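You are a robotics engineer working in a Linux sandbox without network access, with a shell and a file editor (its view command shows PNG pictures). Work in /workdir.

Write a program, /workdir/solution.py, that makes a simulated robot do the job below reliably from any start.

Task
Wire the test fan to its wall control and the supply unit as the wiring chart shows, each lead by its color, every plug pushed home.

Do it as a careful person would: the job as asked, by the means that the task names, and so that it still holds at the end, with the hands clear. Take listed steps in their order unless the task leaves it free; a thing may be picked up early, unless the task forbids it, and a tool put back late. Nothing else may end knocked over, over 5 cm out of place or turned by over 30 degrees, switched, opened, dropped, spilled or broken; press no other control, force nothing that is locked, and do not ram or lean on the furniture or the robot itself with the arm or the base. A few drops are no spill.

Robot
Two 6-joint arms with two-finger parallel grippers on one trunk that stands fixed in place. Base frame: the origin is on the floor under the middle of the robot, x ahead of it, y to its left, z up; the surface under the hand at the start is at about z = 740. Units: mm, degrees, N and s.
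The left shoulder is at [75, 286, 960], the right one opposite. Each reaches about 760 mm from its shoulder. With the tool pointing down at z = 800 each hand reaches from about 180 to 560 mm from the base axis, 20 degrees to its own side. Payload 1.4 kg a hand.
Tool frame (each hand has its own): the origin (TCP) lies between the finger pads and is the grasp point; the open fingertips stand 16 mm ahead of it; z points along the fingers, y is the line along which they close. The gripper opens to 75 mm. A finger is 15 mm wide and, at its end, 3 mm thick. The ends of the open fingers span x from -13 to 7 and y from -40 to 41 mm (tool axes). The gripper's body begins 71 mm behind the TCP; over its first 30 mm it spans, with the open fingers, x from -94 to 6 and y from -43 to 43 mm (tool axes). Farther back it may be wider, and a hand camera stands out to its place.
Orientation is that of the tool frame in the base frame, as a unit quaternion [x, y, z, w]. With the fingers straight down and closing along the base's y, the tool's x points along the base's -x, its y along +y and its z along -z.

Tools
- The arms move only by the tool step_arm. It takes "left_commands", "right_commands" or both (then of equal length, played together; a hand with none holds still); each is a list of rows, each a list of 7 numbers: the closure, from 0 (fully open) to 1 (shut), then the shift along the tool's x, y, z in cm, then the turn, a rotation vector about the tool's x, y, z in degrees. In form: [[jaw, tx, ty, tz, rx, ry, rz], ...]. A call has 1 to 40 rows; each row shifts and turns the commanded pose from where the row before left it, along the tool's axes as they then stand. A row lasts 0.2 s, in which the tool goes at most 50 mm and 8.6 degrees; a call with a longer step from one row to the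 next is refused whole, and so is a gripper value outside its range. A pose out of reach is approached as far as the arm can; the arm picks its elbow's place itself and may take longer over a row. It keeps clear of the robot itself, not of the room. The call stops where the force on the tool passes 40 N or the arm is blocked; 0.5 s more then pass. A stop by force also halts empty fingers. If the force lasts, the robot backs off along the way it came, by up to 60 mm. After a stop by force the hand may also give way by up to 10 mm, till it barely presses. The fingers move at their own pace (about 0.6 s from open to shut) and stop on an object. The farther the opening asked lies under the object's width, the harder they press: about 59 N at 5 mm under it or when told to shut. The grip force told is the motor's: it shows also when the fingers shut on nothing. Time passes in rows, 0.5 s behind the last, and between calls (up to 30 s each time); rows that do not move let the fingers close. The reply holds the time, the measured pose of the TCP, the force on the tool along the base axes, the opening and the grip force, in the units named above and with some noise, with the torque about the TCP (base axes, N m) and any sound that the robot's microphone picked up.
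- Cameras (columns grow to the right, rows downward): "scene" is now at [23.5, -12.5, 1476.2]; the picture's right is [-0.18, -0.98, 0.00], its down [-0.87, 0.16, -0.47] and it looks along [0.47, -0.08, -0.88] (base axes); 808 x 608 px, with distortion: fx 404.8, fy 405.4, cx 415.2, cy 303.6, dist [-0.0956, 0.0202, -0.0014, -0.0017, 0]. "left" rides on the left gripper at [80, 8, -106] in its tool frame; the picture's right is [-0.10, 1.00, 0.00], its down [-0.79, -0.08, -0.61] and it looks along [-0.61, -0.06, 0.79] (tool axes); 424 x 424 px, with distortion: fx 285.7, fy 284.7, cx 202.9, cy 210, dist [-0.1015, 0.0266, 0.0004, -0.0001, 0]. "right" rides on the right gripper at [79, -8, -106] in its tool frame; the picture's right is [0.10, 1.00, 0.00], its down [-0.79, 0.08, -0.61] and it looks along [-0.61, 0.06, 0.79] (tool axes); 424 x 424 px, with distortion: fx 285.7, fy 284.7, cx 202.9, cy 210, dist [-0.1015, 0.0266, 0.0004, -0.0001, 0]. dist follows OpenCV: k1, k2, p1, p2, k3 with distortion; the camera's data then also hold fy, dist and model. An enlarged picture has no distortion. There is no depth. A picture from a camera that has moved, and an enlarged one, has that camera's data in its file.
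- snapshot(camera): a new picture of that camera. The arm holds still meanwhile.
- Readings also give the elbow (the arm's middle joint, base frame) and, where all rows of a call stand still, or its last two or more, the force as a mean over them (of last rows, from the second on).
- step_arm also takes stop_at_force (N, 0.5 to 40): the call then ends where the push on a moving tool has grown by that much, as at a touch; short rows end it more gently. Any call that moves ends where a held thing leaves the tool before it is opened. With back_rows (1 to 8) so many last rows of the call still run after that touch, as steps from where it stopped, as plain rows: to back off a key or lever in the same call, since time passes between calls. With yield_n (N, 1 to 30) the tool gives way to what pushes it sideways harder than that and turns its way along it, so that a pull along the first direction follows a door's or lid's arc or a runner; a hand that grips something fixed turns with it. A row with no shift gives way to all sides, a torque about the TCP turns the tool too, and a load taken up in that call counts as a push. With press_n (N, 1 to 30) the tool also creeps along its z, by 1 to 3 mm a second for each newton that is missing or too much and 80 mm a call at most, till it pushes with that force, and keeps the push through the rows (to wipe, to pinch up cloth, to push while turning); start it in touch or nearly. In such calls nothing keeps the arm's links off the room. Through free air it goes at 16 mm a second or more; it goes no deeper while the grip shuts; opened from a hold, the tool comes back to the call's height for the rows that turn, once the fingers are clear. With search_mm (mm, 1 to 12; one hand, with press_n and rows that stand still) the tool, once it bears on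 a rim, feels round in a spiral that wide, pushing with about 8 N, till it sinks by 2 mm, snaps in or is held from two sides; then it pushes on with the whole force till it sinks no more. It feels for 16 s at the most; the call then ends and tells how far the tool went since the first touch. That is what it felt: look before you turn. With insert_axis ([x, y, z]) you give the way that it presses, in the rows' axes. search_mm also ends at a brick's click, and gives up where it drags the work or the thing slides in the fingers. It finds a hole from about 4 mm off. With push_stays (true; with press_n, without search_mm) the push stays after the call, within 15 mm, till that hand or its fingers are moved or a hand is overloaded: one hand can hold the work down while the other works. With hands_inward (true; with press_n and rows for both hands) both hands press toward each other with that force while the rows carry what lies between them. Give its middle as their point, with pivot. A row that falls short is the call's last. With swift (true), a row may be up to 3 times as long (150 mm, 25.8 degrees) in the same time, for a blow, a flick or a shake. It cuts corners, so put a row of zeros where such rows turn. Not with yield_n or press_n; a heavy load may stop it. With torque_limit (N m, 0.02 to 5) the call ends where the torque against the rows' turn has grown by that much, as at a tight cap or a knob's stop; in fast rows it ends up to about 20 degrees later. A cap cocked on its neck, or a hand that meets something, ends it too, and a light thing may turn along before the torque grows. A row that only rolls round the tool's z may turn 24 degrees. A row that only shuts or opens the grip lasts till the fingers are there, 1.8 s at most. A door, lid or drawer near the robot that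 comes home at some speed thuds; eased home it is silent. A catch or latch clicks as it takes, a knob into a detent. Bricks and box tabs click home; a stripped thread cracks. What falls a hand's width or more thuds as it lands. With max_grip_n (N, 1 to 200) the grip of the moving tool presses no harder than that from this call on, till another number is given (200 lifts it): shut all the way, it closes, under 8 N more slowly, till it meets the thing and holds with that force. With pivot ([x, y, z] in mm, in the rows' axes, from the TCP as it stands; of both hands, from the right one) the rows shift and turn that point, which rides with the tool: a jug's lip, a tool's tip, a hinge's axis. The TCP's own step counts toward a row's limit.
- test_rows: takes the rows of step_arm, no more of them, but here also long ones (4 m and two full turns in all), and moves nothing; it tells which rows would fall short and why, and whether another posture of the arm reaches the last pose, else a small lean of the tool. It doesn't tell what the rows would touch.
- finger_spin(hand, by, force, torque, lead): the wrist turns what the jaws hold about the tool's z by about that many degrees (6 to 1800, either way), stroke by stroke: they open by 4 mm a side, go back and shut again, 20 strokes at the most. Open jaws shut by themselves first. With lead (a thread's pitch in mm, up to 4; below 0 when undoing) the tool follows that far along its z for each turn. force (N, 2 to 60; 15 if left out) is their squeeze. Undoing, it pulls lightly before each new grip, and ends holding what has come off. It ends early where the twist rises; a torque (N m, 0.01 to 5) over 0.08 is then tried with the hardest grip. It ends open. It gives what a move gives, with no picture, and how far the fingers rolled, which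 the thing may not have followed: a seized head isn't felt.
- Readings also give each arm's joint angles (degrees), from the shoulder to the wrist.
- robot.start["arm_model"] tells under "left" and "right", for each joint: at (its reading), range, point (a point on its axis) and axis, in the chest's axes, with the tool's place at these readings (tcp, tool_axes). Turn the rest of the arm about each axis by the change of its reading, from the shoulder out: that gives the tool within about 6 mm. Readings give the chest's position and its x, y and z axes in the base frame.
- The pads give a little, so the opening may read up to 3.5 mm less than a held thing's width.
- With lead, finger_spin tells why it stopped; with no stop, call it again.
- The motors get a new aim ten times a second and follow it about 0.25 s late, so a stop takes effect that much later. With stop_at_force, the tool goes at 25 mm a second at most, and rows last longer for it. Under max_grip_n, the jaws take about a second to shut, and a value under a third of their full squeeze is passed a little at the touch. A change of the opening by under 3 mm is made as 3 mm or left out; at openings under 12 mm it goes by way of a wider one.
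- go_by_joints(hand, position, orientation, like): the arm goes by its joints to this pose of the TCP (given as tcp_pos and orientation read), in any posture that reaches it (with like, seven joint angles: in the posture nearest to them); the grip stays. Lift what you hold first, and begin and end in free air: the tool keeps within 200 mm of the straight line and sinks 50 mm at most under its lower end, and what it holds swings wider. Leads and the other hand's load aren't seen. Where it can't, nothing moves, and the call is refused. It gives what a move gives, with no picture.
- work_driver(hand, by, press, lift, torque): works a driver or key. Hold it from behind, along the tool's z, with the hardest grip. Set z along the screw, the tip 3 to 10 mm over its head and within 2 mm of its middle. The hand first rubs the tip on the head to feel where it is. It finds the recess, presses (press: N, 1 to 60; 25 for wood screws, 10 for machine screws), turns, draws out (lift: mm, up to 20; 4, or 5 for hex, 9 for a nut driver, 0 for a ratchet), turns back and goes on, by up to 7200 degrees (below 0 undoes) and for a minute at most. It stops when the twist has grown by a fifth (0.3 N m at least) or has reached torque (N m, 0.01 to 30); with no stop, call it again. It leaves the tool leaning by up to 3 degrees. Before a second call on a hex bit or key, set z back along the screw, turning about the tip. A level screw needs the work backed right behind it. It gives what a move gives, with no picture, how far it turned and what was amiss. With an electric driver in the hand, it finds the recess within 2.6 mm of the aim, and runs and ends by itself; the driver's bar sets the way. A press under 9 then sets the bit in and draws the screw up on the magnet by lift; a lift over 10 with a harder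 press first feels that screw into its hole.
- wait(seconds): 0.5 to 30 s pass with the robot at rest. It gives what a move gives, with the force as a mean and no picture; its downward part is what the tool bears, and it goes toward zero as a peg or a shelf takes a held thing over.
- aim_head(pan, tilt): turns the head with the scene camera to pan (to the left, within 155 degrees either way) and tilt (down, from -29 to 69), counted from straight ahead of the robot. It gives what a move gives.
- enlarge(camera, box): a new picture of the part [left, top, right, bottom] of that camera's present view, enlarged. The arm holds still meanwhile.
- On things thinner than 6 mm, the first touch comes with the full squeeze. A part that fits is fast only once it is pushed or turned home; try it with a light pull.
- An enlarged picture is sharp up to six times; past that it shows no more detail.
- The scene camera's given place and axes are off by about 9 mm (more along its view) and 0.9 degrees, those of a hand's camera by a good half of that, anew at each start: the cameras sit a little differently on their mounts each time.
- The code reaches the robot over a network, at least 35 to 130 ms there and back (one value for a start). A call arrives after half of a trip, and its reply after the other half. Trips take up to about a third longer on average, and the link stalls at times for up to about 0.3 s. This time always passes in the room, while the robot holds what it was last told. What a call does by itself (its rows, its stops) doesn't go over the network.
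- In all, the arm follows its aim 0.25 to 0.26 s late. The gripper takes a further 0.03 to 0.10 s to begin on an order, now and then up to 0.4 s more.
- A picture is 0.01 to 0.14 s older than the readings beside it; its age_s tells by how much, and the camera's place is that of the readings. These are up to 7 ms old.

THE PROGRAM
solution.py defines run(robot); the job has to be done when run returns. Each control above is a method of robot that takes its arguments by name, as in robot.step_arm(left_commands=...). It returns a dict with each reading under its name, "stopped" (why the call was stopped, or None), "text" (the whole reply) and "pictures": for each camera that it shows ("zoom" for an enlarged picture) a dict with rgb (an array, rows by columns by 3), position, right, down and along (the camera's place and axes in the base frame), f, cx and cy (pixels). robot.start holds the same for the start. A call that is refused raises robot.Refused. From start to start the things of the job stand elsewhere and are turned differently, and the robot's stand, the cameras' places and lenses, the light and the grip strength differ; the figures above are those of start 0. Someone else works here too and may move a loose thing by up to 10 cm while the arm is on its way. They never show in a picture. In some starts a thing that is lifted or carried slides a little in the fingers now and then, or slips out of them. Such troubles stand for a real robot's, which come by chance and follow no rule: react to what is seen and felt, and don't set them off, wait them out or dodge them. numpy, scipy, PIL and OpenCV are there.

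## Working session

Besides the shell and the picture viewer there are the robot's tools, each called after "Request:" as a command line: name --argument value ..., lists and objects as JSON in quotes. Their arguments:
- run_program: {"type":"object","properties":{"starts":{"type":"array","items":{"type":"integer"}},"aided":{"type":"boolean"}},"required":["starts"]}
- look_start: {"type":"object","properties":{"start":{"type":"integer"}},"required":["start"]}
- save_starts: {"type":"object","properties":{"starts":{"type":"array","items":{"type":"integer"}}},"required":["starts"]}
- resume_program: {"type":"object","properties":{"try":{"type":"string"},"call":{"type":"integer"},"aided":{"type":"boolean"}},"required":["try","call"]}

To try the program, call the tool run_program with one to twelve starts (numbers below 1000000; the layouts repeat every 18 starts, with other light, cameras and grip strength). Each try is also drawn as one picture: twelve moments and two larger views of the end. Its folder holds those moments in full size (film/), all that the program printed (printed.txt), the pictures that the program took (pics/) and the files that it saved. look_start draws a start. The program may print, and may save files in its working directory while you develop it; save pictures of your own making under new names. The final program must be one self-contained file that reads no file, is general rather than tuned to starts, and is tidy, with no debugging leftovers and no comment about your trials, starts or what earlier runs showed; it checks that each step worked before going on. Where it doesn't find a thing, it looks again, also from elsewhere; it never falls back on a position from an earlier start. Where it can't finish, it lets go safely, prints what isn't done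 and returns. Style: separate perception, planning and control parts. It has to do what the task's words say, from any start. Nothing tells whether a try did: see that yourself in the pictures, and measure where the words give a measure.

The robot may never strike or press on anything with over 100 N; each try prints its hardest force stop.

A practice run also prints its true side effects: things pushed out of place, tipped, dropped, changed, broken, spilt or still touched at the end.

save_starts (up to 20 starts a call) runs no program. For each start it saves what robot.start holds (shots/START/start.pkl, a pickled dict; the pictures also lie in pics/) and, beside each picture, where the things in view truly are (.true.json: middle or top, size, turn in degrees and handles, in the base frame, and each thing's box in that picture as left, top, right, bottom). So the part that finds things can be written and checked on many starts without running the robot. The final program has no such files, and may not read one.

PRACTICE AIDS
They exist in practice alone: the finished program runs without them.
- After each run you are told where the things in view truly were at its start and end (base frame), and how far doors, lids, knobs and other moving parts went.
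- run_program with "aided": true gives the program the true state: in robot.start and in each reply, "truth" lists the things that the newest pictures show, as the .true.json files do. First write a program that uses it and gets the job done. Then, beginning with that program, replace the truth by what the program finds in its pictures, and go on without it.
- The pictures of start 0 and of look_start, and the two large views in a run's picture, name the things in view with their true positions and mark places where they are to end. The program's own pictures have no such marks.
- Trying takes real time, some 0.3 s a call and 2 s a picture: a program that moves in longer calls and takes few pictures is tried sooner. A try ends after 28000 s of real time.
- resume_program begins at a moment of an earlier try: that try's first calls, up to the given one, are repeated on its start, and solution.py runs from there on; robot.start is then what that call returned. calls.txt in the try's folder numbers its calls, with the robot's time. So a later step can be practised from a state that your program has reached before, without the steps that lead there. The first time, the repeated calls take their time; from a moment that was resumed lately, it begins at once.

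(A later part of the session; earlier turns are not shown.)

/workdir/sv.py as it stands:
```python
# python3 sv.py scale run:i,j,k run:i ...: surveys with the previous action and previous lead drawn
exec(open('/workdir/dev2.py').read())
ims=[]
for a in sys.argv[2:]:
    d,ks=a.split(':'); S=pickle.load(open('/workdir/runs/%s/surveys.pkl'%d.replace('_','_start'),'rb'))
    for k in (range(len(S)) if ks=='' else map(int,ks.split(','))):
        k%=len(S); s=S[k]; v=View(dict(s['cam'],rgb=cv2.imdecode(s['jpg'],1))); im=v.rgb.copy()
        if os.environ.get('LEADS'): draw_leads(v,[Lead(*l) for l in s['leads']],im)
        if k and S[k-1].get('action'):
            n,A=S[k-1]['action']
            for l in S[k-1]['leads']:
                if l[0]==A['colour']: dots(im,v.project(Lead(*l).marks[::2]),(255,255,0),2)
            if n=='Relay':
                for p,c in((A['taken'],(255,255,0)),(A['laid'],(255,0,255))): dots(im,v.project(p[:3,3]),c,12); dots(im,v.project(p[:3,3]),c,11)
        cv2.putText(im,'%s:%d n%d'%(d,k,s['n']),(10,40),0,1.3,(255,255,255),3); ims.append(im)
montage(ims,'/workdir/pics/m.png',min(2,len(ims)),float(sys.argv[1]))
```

View /workdir/pics/m.png

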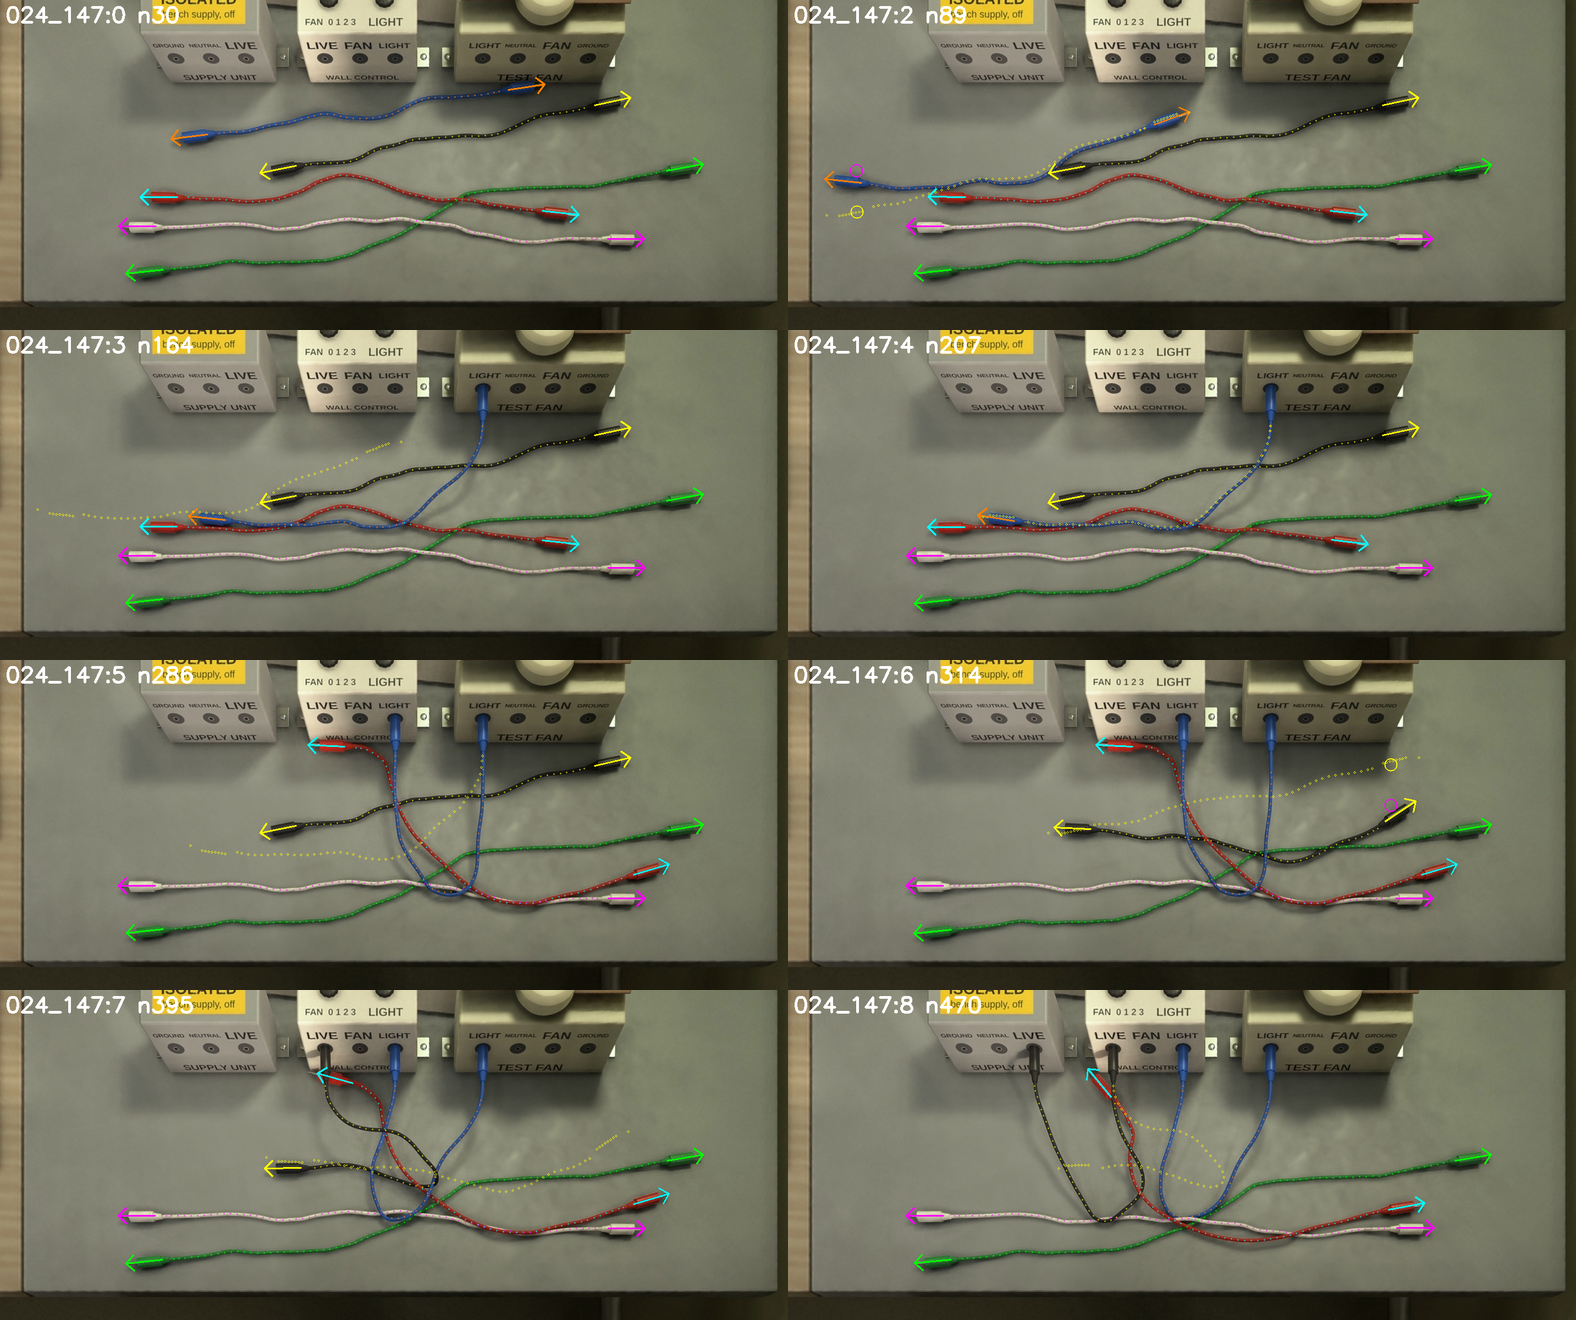

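```bash
cd /workdir && grep '^==' runs/024_start148/printed.txt | sed -n '1,12p'; LEADS=1 python3 sv.py 0.55 024_148:0,3,4,5,6,7,8,9,10,11
```

```text
== 22 t31 Relay right blue at [ -26. -298.] op 17 lean [  0. -12.] by [ -73. -120.] yaw 25
== 51 t65 PlugIn right blue ->5 roll 0 from [ -39. -100.] 78
== 116 t120 PlugIn right blue ->6 roll -30 from [ -71. -553.] -83
== 205 t190 Relay right black at [ -99. -180.] op 24 lean [0. 0.] by [-126.   -2.] yaw 50
== 231 t221 Relay right black at [-238. -179.] op 24 lean [0. 0.] by [ -0. -82.] yaw 25
== 259 t254 Relay right black at [-123. -559.] op 17 lean [0. 0.] by [ 26. -39.] yaw -25
== 282 t285 PlugIn right black ->2 roll 0 from [-224. -231.] 117
== 356 t348 Relay right black at [-145. -320.] op 17 lean [0. 0.] by [30. 43.] yaw 50
== 384 t382 Relay right black at [ -96. -321.] op 17 lean [-29. -12.] by [ -1. 156.] yaw 50
== 415 t416 PlugIn right black ->3 roll 0 from [ -65. -172.] 36
== 444 t446 Relay right black at [-147. -181.] op 17 lean [0. 0.] by [-25.  80.] yaw -0
== 473 t479 Relay right red at [-158. -447.] op 17 lean [0. 0.] by [76.  1.] yaw 25
```

View /workdir/pics/m.png

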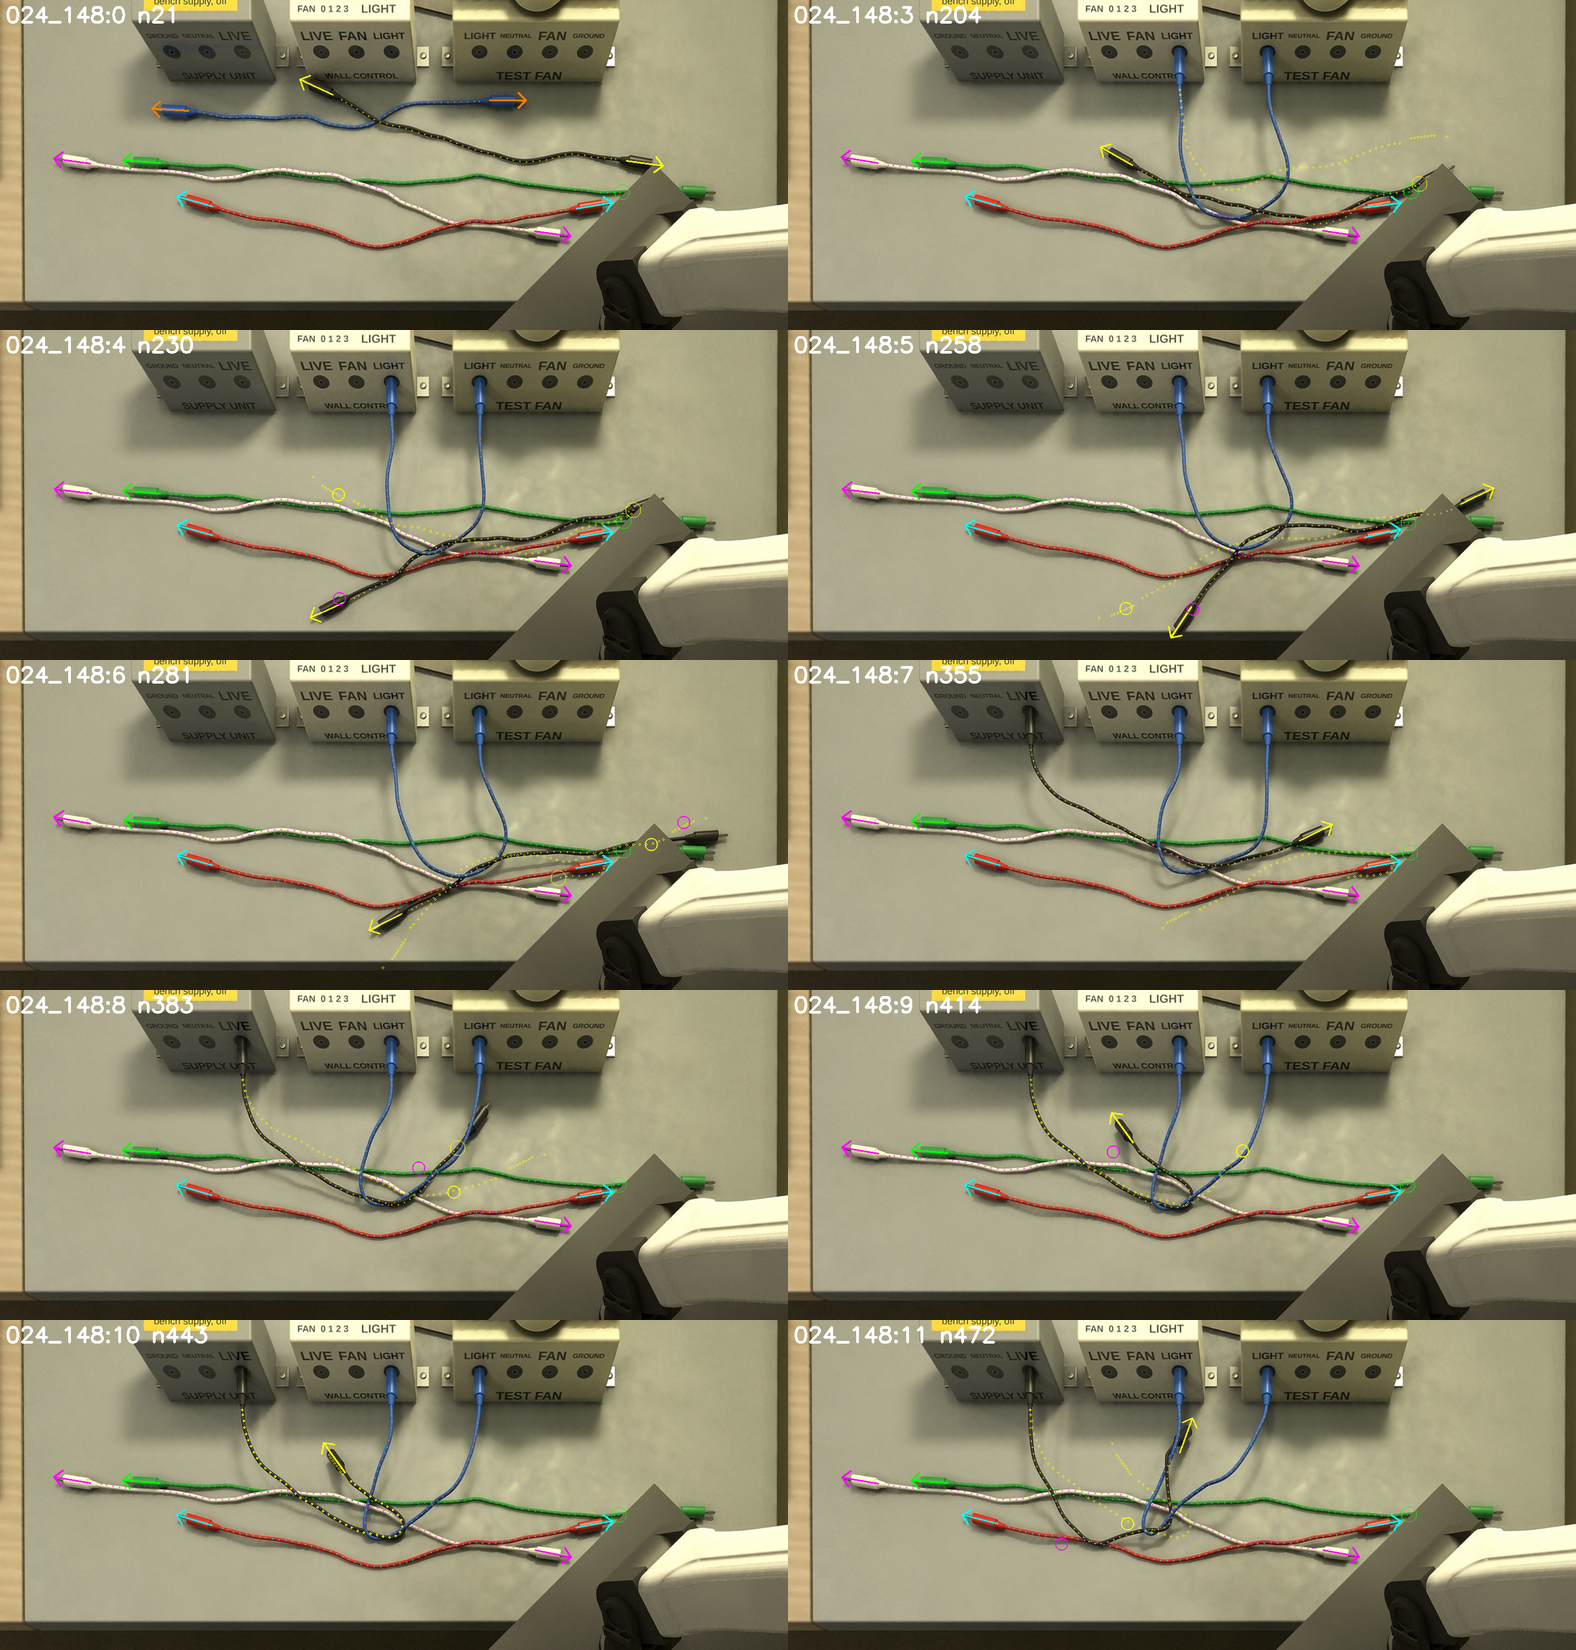

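```bash
cd /workdir && grep '^==' runs/024_start148/printed.txt | sed -n '16,34p'; LEADS=1 python3 sv.py 0.55 024_148:15,16,17,18,19,20,21,22,23,24,25,33
```

```text
== 650 t648 Relay right white at [-171. -327.] op 17 lean [0. 0.] by [ 31. -39.] yaw 50
== 678 t682 Relay right white at [-127.  -37.] op 17 lean [-15.   0.] by [-101. -119.] yaw -25
== 707 t715 Relay right white at [-145. -361.] op 17 lean [0. 0.] by [ 25. -80.] yaw -0
== 737 t748 Relay right white at [-173.  -58.] op 24 lean [-15.   0.] by [-50.  -1.] yaw 25
== 766 t780 PlugIn right white ->1 roll 0 from [-245.  -41.] 113
== 805 t822 Relay right white at [-187.  -87.] op 17 lean [0. 0.] by [ 3. -2.] yaw 50
== 836 t856 Relay right white at [-165. -354.] op 17 lean [0. 0.] by [ 25. -80.] yaw -0
== 867 t889 PlugIn right white ->1 roll 10 from [-176.  -38.] 89
== 932 t940 Relay right white at [-159. -367.] op 17 lean [0. 0.] by [-77.  81.] yaw -25
== 962 t970 Relay right white at [-203. -401.] op 17 lean [0. 6.] by [-22. 121.] yaw 50
== 994 t1004 Relay right green at [-106.    8.] op 17 lean [-30.   0.] by [-25.  40.] yaw -0
== 1022 t1035 PlugIn right green ->0 roll 10 from [-133.  101.] 80
== 1094 t1094 Relay right green at [-133. -468.] op 17 lean [-15.   0.] by [53.  0.] yaw 25
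== 1126 t1130 PlugIn right green ->9 roll -30 from [ -64. -579.] -79
== 1196 t1192 Relay right white at [-253.  -90.] op 17 lean [0. 0.] by [206.   2.] yaw 125
== 1231 t1231 Relay right black at [-175. -270.] op 17 lean [-15.   0.] by [  5. 122.] yaw 125
== 1266 t1271 Relay right black at [-123. -235.] op 17 lean [ 0. -6.] by [ 0. 80.] yaw -0
== 1297 t1303 Relay right black at [-128. -225.] op 17 lean [ 0. -6.] by [ 1. 39.] yaw 25
== 1309 t1317 Relay right white at [-251.   -5.] op 17 lean [-15.   0.] by [ 178. -163.] yaw 75
```

View /workdir/pics/m.png

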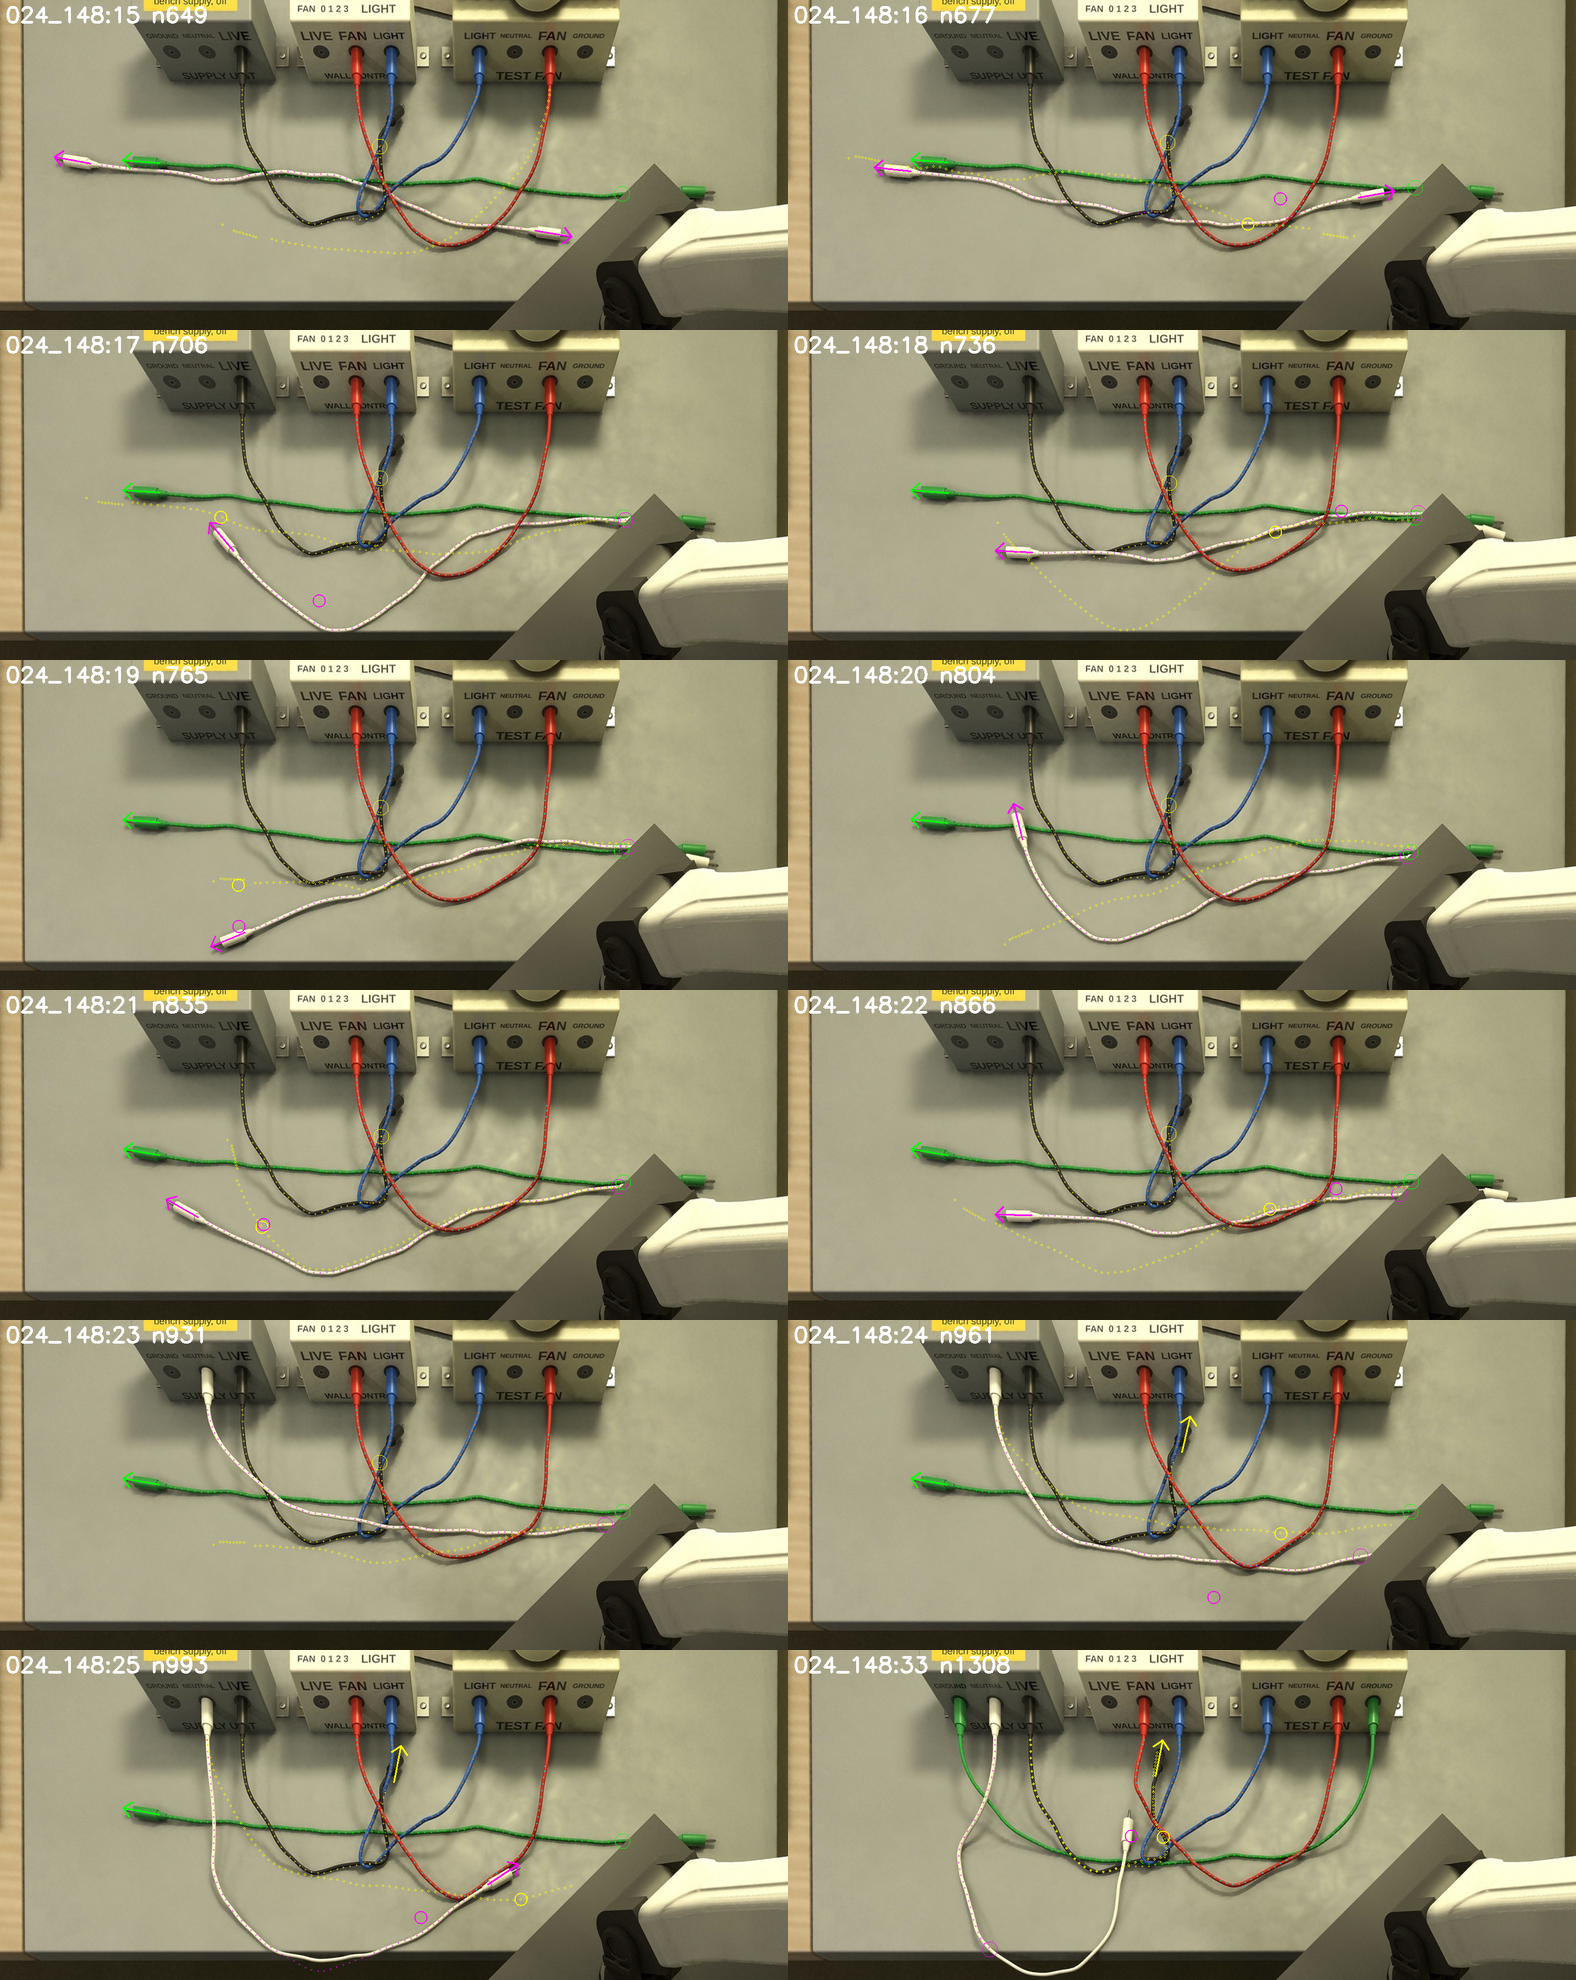

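```bash
cd /workdir && grep '^==' runs/024_start163/printed.txt; LEADS=1 python3 sv.py 0.55 024_163:0,1,2,3,4,5,6,7,8,9,10,12
```

```text
== 31 t55 Relay left black at [-180. -312.] op 17 lean [-15.   0.] by [29. 40.] yaw -75
== 65 t99 Relay right red at [-237. -226.] op 17 lean [0. 6.] by [ 107. -120.] yaw 100
== 97 t143 Relay left red at [-87.   1.] op 24 lean [0. 0.] by [50. 80.] yaw 0
== 126 t180 PlugIn left red ->4 roll 10 from [-40. 102.] 60
== 192 t244 PlugIn left red ->8 roll -30 from [-167. -386.] -117
== 264 t315 Relay right blue at [ -85. -247.] op 17 lean [0. 0.] by [-102.  119.] yaw -25
== 297 t358 PlugIn right blue ->5 roll -30 from [-170.  109.] 76
== 378 t436 Relay left black at [-222. -283.] op 17 lean [0. 0.] by [128. 158.] yaw 50
== 407 t473 Relay right black at [-156. -394.] op 17 lean [0. 0.] by [-52. -81.] yaw 25
== 436 t509 Relay right green at [-189. -464.] op 17 lean [0. 0.] by [53. 81.] yaw 50
== 469 t550 Relay right green at [-133. -417.] op 17 lean [0. 0.] by [-50. -40.] yaw -0
== 499 t587 Relay left green at [-232.   64.] op 24 lean [ 0. -8.] by [ 80. -80.] yaw -25
== 526 t623 PlugIn right green ->0 roll 20 from [-149.   -6.] 46
== 609 t701 PlugIn right green ->9 roll 50 from [-171. -587.] -84
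== 685 t768 PlugIn left blue ->6 roll -10 from [-148. -322.] -67
== 809 t870 Relay right black at [-174. -460.] op 17 lean [0. 0.] by [-50.  40.] yaw -0
== 839 t904 Relay right black at [-236. -510.] op 17 lean [0. 0.] by [ 0. 80.] yaw 0
== 870 t938 Relay right white at [-253. -225.] op 17 lean [0. 6.] by [ 79. -40.] yaw 75
== 902 t979 Relay right black at [-175. -294.] op 17 lean [0. 0.] by [-52.  40.] yaw -25
== 914 t996 Relay right black at [-175. -294.] op 17 lean [0. 0.] by [-52.  40.] yaw -25
```

View /workdir/pics/m.png

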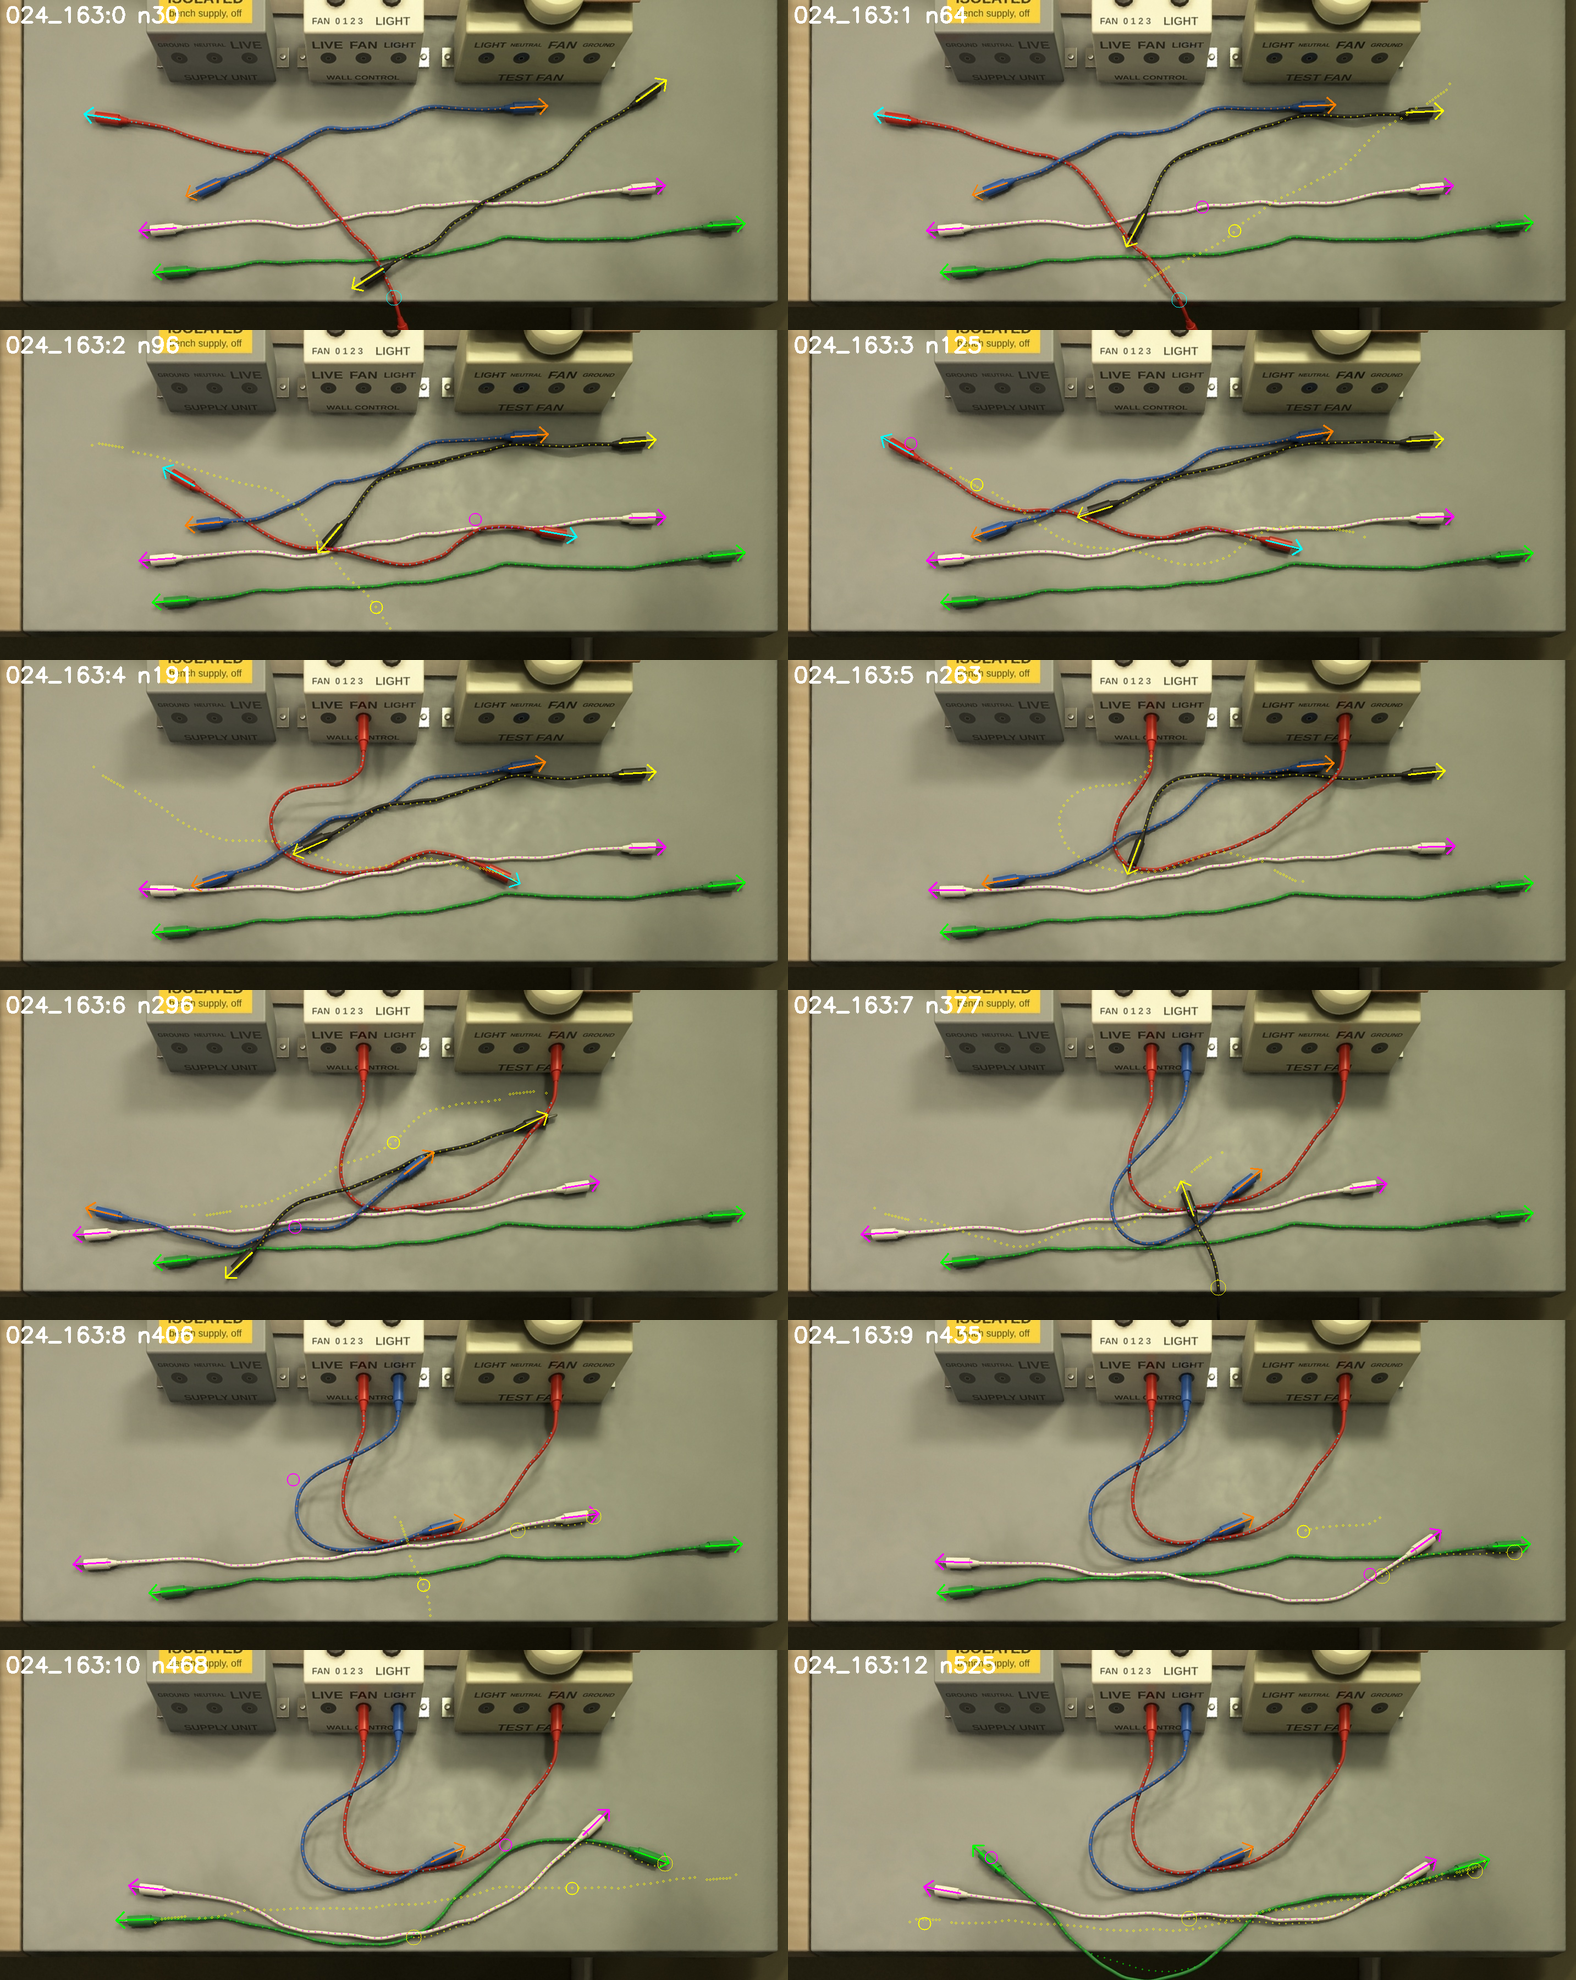

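```bash
cd /workdir
cat src/p4_leads.py; python3 -c "import mujoco" ; nproc
```

```text
MAP_SCALE = 1.5  # pixels a millimetre


def top_view(views):
    """One view straight down on the bench, put together from views taken from one place."""
    eye = views[0].pose[:3, 3]
    places = grid(np.arange(UNIT_DEPTH + 40, BENCH_FRONT - 30, -1 / MAP_SCALE),
                  np.arange(BENCH_LEFT + 30, BENCH_RIGHT - 10, -1 / MAP_SCALE), [0])[:, :, 0]
    total, weights = 0, 1e-6
    for view in views:
        pixels = view.project(places)
        weight = np.clip(np.minimum(pixels, view.size - 1 - pixels).min(-1, keepdims=True), 0, 60)
        total, weights = total + weight * sampled(view.rgb, pixels), weights + weight
    cy, cx, _ = (places[0, 0] - eye) * MAP_SCALE
    return View(dict(rgb=np.uint8(np.rint(total / weights)), f=MAP_SCALE * eye[2], cx=cx, cy=cy,
                     position=eye, right=-Y, down=-X, along=-Z))


@dataclass
class Lead:
    """A lead as it lies: its cord, and at each end the plug (None if unseen) or the socket it sits in."""
    colour: str
    cord: np.ndarray
    plugs: tuple = (None, None)
    sockets: tuple = (None, None)

    @property
    def loose(self):
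        return [end for end in (0, 1) if self.sockets[end] is None]

    @property
    def marks(self):
        """Points all over what of it lies on the bench."""
        body = grid(np.arange(-1, -BODY_LENGTH, -CORD_STEP), (-3.5, 3.5), [0]).reshape(-1, 3)
        pin = np.outer((0.5, 1), X * PIN_LENGTH)
        return np.concatenate([self.cord] + [moved(plug, [*body, *pin]) for plug in self.plugs if plug is not None])


def arc_lengths(path):
    return np.r_[0, np.cumsum(length(np.diff(path, axis=0)))]


class LeadFinder:
    """Finds the plugs and the cord of one lead in a top view, by the lead's tint.

    Worths are in millimetres of cord seen. Where the bench doesn't show, the cord may go on unseen.
    """
    BENDS = np.array([0, 6, -6, 14, -14, 26, -26, 45, -45])
    TRAILS_KEPT = 400

    def __init__(self, view, colour, tint, bench_shows, known_plugs):
        self.view, self.colour, self.tint = view, colour, tint
        self.vacant = view.beside(plug_solid(plug, 3) for plug in known_plugs)
        cover = blurred(tint, 1.2 * MAP_SCALE)
        self.gains = 0.4 + 0.6 * cover - ramp(cover, 0.4, 0.15) * (0.6 + 2 * np.float32(bench_shows))

    def lying_plug(self, middle, yaw):
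        """The plug near this place and heading that best has the tint and the outline of one: (worth, pose)."""
        _, plug = search_plug(self.view, self.tint, middle, 4, 1, yaw + np.arange(-8, 9, 4))
        changes = grid(np.arange(-9, 9.1), np.arange(-4.5, 4.6, 0.75), [0], [0], np.arange(-9, 10, 3)).reshape(-1, 5)
        middles = moved(plug, PLUG_PIVOT + changes[:, :3] + level_way(changes[:, 4]) * BODY_LENGTH / 4)
        worths = (200 * plug_scores(self.view, self.tint, middles, heading(plug[:3, 0]) + changes[:, 4])
                  + 7.5 * edge_scores(self.view, self.view.beside([]), plug, changes, 1.5, PLUG_SILHOUETTE))
        return worths.max() - {"white": 150, "black": 190}.get(self.colour, 220), changed_plug(plug, changes[worths.argmax()])

    def lying_plugs(self):
        """(worth, pose) of what may be a lying plug, each way round, best first."""
        view, thickness, plugs = self.view, blurred(self.tint, 4 * MAP_SCALE), []
        while len(plugs) < 36 and thickness.max() > 0.25:
            pixel = cv2.minMaxLoc(thickness)[3]
            cv2.circle(thickness, pixel, int(16 * MAP_SCALE), 0, -1)
            _, rough = search_plug(view, self.tint, view.at_height(pixel, BODY_RADIUS)[0], 10, 2.5, np.arange(0, 360, 10))
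            plugs += [self.lying_plug(body_middle(rough), heading(rough[:3, 0]) + flip) for flip in (0, 180)]
        return sorted(((worth, plug) for worth, plug in plugs
                       if worth > 0 and sampled(self.vacant, view.project(body_middle(plug))) > 0.5), key=lambda plug: -plug[0])

    def tail(self, plug):
        """Where on the bench a plug's cord seems to begin."""
        return self.view.at_height(self.view.project(moved(plug, PLUG_TAIL)), CORD_RADIUS)[0]

    def trails(self, start, yaws):
        """The best smooth trails from a place, as they grow step by step: (worths, points, headings at their ends)."""
        worths, trails, yaws = np.zeros(len(yaws)), np.tile(start, (len(yaws), 1, 1)), np.array(yaws)
        while trails.shape[1] * CORD_STEP < CORD_LENGTHS[self.colour] + 30:
            yaws = (yaws[:, None] + self.BENDS).ravel()
            parents = np.arange(len(yaws)) // len(self.BENDS)
            places = trails[parents, -1] + CORD_STEP * level_way(yaws)
            gains = CORD_STEP * sampled(self.gains, self.view.project(places))
            retraced = (np.abs((trails[:, :-4] - trails[:, -1:]) @ (1, 1j, 0)) < 9).any(1)
            worths = (worths[:, None] - (self.BENDS / 16) ** 2).ravel() + np.where(retraced[parents], np.minimum(gains, -1), gains)
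            order = np.argsort(-worths)
            _, firsts = np.unique((places[:, :2] // 2.5 @ (1e5, 1e2) + yaws % 360 // 15)[order], return_index=True)
            kept = order[np.sort(firsts)[:self.TRAILS_KEPT]]
            worths, trails, yaws = worths[kept], np.hstack([trails[parents[kept]], places[kept, None]]), yaws[kept]
            yield worths, trails, yaws

    def follow(self, start, yaws, plugs):
        """Follow the cord from a place to one of these plugs, or as far as it shows: (worth, cord, the plug there)."""
        ends, tails = [], [self.tail(plug) for _, plug in plugs]
        for worths, trails, yaws in self.trails(start, yaws):
            ends.append((worths[0], trails[0].copy(), None))
            missing = CORD_LENGTHS[self.colour] - trails.shape[1] * CORD_STEP
            for tail, (worth, plug) in zip(tails, plugs):
                totals = (worths + worth + 30 - over(missing, 30) / 2 - over(-missing) - (length(trails[:, -1] - tail) / 2) ** 2
                          - (wrapped(yaws - heading(plug[:3, 0])) / 12) ** 2)
                ends.append((totals.max(), trails[totals.argmax()].copy(), plug))
        return max(ends, key=lambda end: end[0])

    def raised(self, cord, seated_ends):
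        """The cord as it truly runs: from a socket it comes down to the bench in a long arch."""
        arcs, eye = arc_lengths(cord), self.view.pose[:3, 3]
        heights = np.interp(np.min([arcs + np.inf, arcs, arcs[-1] - arcs][:seated_ends + 1], 0), *CORD_ARCH)
        return eye + (cord - eye) * ((eye[2] - heights) / (eye[2] - CORD_RADIUS))[:, None]

    def find(self, sockets):
        """The lead, which sits in these sockets; None if it doesn't show."""
        seated = [(1e3, shift(SOCKETS[socket])) for socket in sockets]
        plugs, ways = seated[1:] or self.lying_plugs(), []
        for worth, first in seated[:1] or plugs[:4]:
            more, cord, last = self.follow(self.tail(first), [heading(-first[:3, 0])], plugs)
            ways.append((worth + more, cord, first, last))
        if not ways:
            middle = self.view.at_height(cv2.minMaxLoc(blurred(self.tint, 8 * MAP_SCALE) * self.tint)[3], CORD_RADIUS)[0]
            _, cord, _ = self.follow(middle, range(0, 360, 15), [])
            ways.append((*self.follow(cord[-1], range(0, 360, 15), []), None))
        worth, cord, *ends = max(ways, key=lambda way: way[0])
        if CORD_STEP * sampled(self.tint, self.view.project(cord)).sum() < 50:
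            return None
        cord = self.raised(ndimage.gaussian_filter1d(cord, 1.5, axis=0, mode="nearest"), len(sockets))
        ends[:len(sockets)] = [None] * len(sockets)
        return Lead(self.colour, cord, tuple(ends), (*sockets, None, None)[:2])


def find_leads(view, unhidden, filled):
    """The leads in a top view; filled gives the colour in each socket that holds a plug."""
    bare = bare_bench(view) * unhidden * view.rgb.any(2)
    shades, leads = tints(view.rgb, bare > 0.5, MAP_SCALE), []
    plugs = [shift(SOCKETS[socket]) for socket in filled]
    for colour in shades:  # black comes last, as the other plugs' shadows look like its own plugs
        others = np.max([shades[other] for other in shades if other != colour], 0)
        finder = LeadFinder(view, colour, shades[colour] * bare, bare * (1 - others), plugs)
        lead = finder.find([socket for socket in filled if filled[socket] == colour])
        if lead is not None:
            leads.append(lead)
            plugs += [plug for plug in lead.plugs if plug is not None]
    return leads


def sight_leads(view, free, leads, colour, spot, reach):
    """By what way the leads around a spot lie off their mapped places, as a hand camera sees them.

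    None if the lead of this colour isn't there.
    """
    shades = tints(view.rgb, (free * bare_bench(view)) > 0.5, view.pixels_per_mm(spot))
    span = np.linspace(-reach, reach, 41)
    ways, covers = grid(span, span, [0]).reshape(-1, 3), {}
    for lead in leads:
        weights = np.exp(-0.5 * (length(lead.marks - spot) / (reach + 5)) ** 2)
        pixels = view.project(lead.marks + ways[:, None])
        shows = view.contains(pixels) * sampled(free, pixels)
        shade = blurred(shades[lead.colour], 1.2 * view.pixels_per_mm(spot))
        covers[lead.colour] = (shows * (sampled(shade, pixels) - 0.3)) @ weights * CORD_STEP / (2.5 * (reach + 5))
    best = np.argmax(covers[colour] + sum(covers.values()) - 0.2 * (length(ways) / reach) ** 2)
    return ways[best] if covers[colour][best] > 0.05 else None


2
```

```bash
cd /workdir && python3 -c "import mujoco; print(mujoco.__version__)" 2>&1 | tail -1; python3 -c "import numba; print(numba.__version__)" 2>&1 | tail -1; which gcc g++ cc clang; cat exp/t_plan.py
```

```text
3.10.0
ModuleNotFoundError: No module named 'numba'
# plays the whole job offline on the chain model
exec(open('/workdir/dev2.py').read())
E=pickle.load(open('/workdir/exp/ends013.pkl','rb'))
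def relead(l,nodes,sockets):
    a=arc_lengths(nodes[1:-1]); cord=np.column_stack([np.interp(np.arange(0,a[-1],4),a,x) for x in nodes[1:-1].T])
    return Lead(l.colour,cord,tuple(Chain.plug(nodes,e) if sockets[e] is None and nodes[-e,0]>-270 else None for e in(0,1)),sockets)
for n in map(int,sys.argv[1:]) if sys.argv[1:] else E:
    b,Ls=E[n]; st=pickle.load(open(f'/workdir/shots/{n}/start.pkl','rb')); ib=inverse(b); b=inverse(level_pose((*ib[:2,3],740),heading(ib[:3,0])))
    arms={h:Calibration(Kinematics(st,h)) for h in HANDS}
    for a in arms.values(): a.base=b
    leads=[Lead(*l) for l in Ls]; gaps={}; H=History(); t=time.time(); print('==',n); line=''
    for step in range(24):
        if len(gaps)==10: break
        P=Planner(arms,WIRING,leads,gaps,H); A=next((a for a in P.actions() if P.whole_route(a)),None)
        if A is None: print('STUCK'); break
        i=[l.colour for l in leads].index(A.colour); l=leads[i]; c=Chain(l); H.note(A)
        if isinstance(A,Relay):
            link=length((c.nodes[1:]+c.nodes[:-1])/2-A.taken[:3,3]).argmin(); M=A.laid@inverse(A.taken); piv=c.middle(link)
            leads[i]=relead(l,c.dragged(link,(moved(M,piv)-piv)[None],turn_of(M)[2:]*.8)[0],l.sockets); print('  ',line,describe(A)[6:],'link',link,len(c.nodes)-2); line=''
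        else:
            e=int(A.plug is l.plugs[1]); link=e*(len(c.nodes)-2); nodes=c.dragged(link,((SOCKETS[A.socket]+PLUG_TAIL/2-c.middle(link))*(1,1,0))[None],-heading(A.plug[None,:3,0]))[0]
            leads[i]=relead(l,nodes[::-1] if e else nodes,(A.socket,l.sockets[0])); gaps[A.socket]=0; line+='%s%d '%(A.hand[0],A.socket)
    print('  ',line,'%.0fs'%(time.time()-t))
which: no gcc in (/usr/local/sbin:/usr/local/bin:/usr/sbin:/usr/bin:/sbin:/bin)
which: no g++ in (/usr/local/sbin:/usr/local/bin:/usr/sbin:/usr/bin:/sbin:/bin)
which: no cc in (/usr/local/sbin:/usr/local/bin:/usr/sbin:/usr/bin:/sbin:/bin)
which: no clang in (/usr/local/sbin:/usr/local/bin:/usr/sbin:/usr/bin:/sbin:/bin)
```

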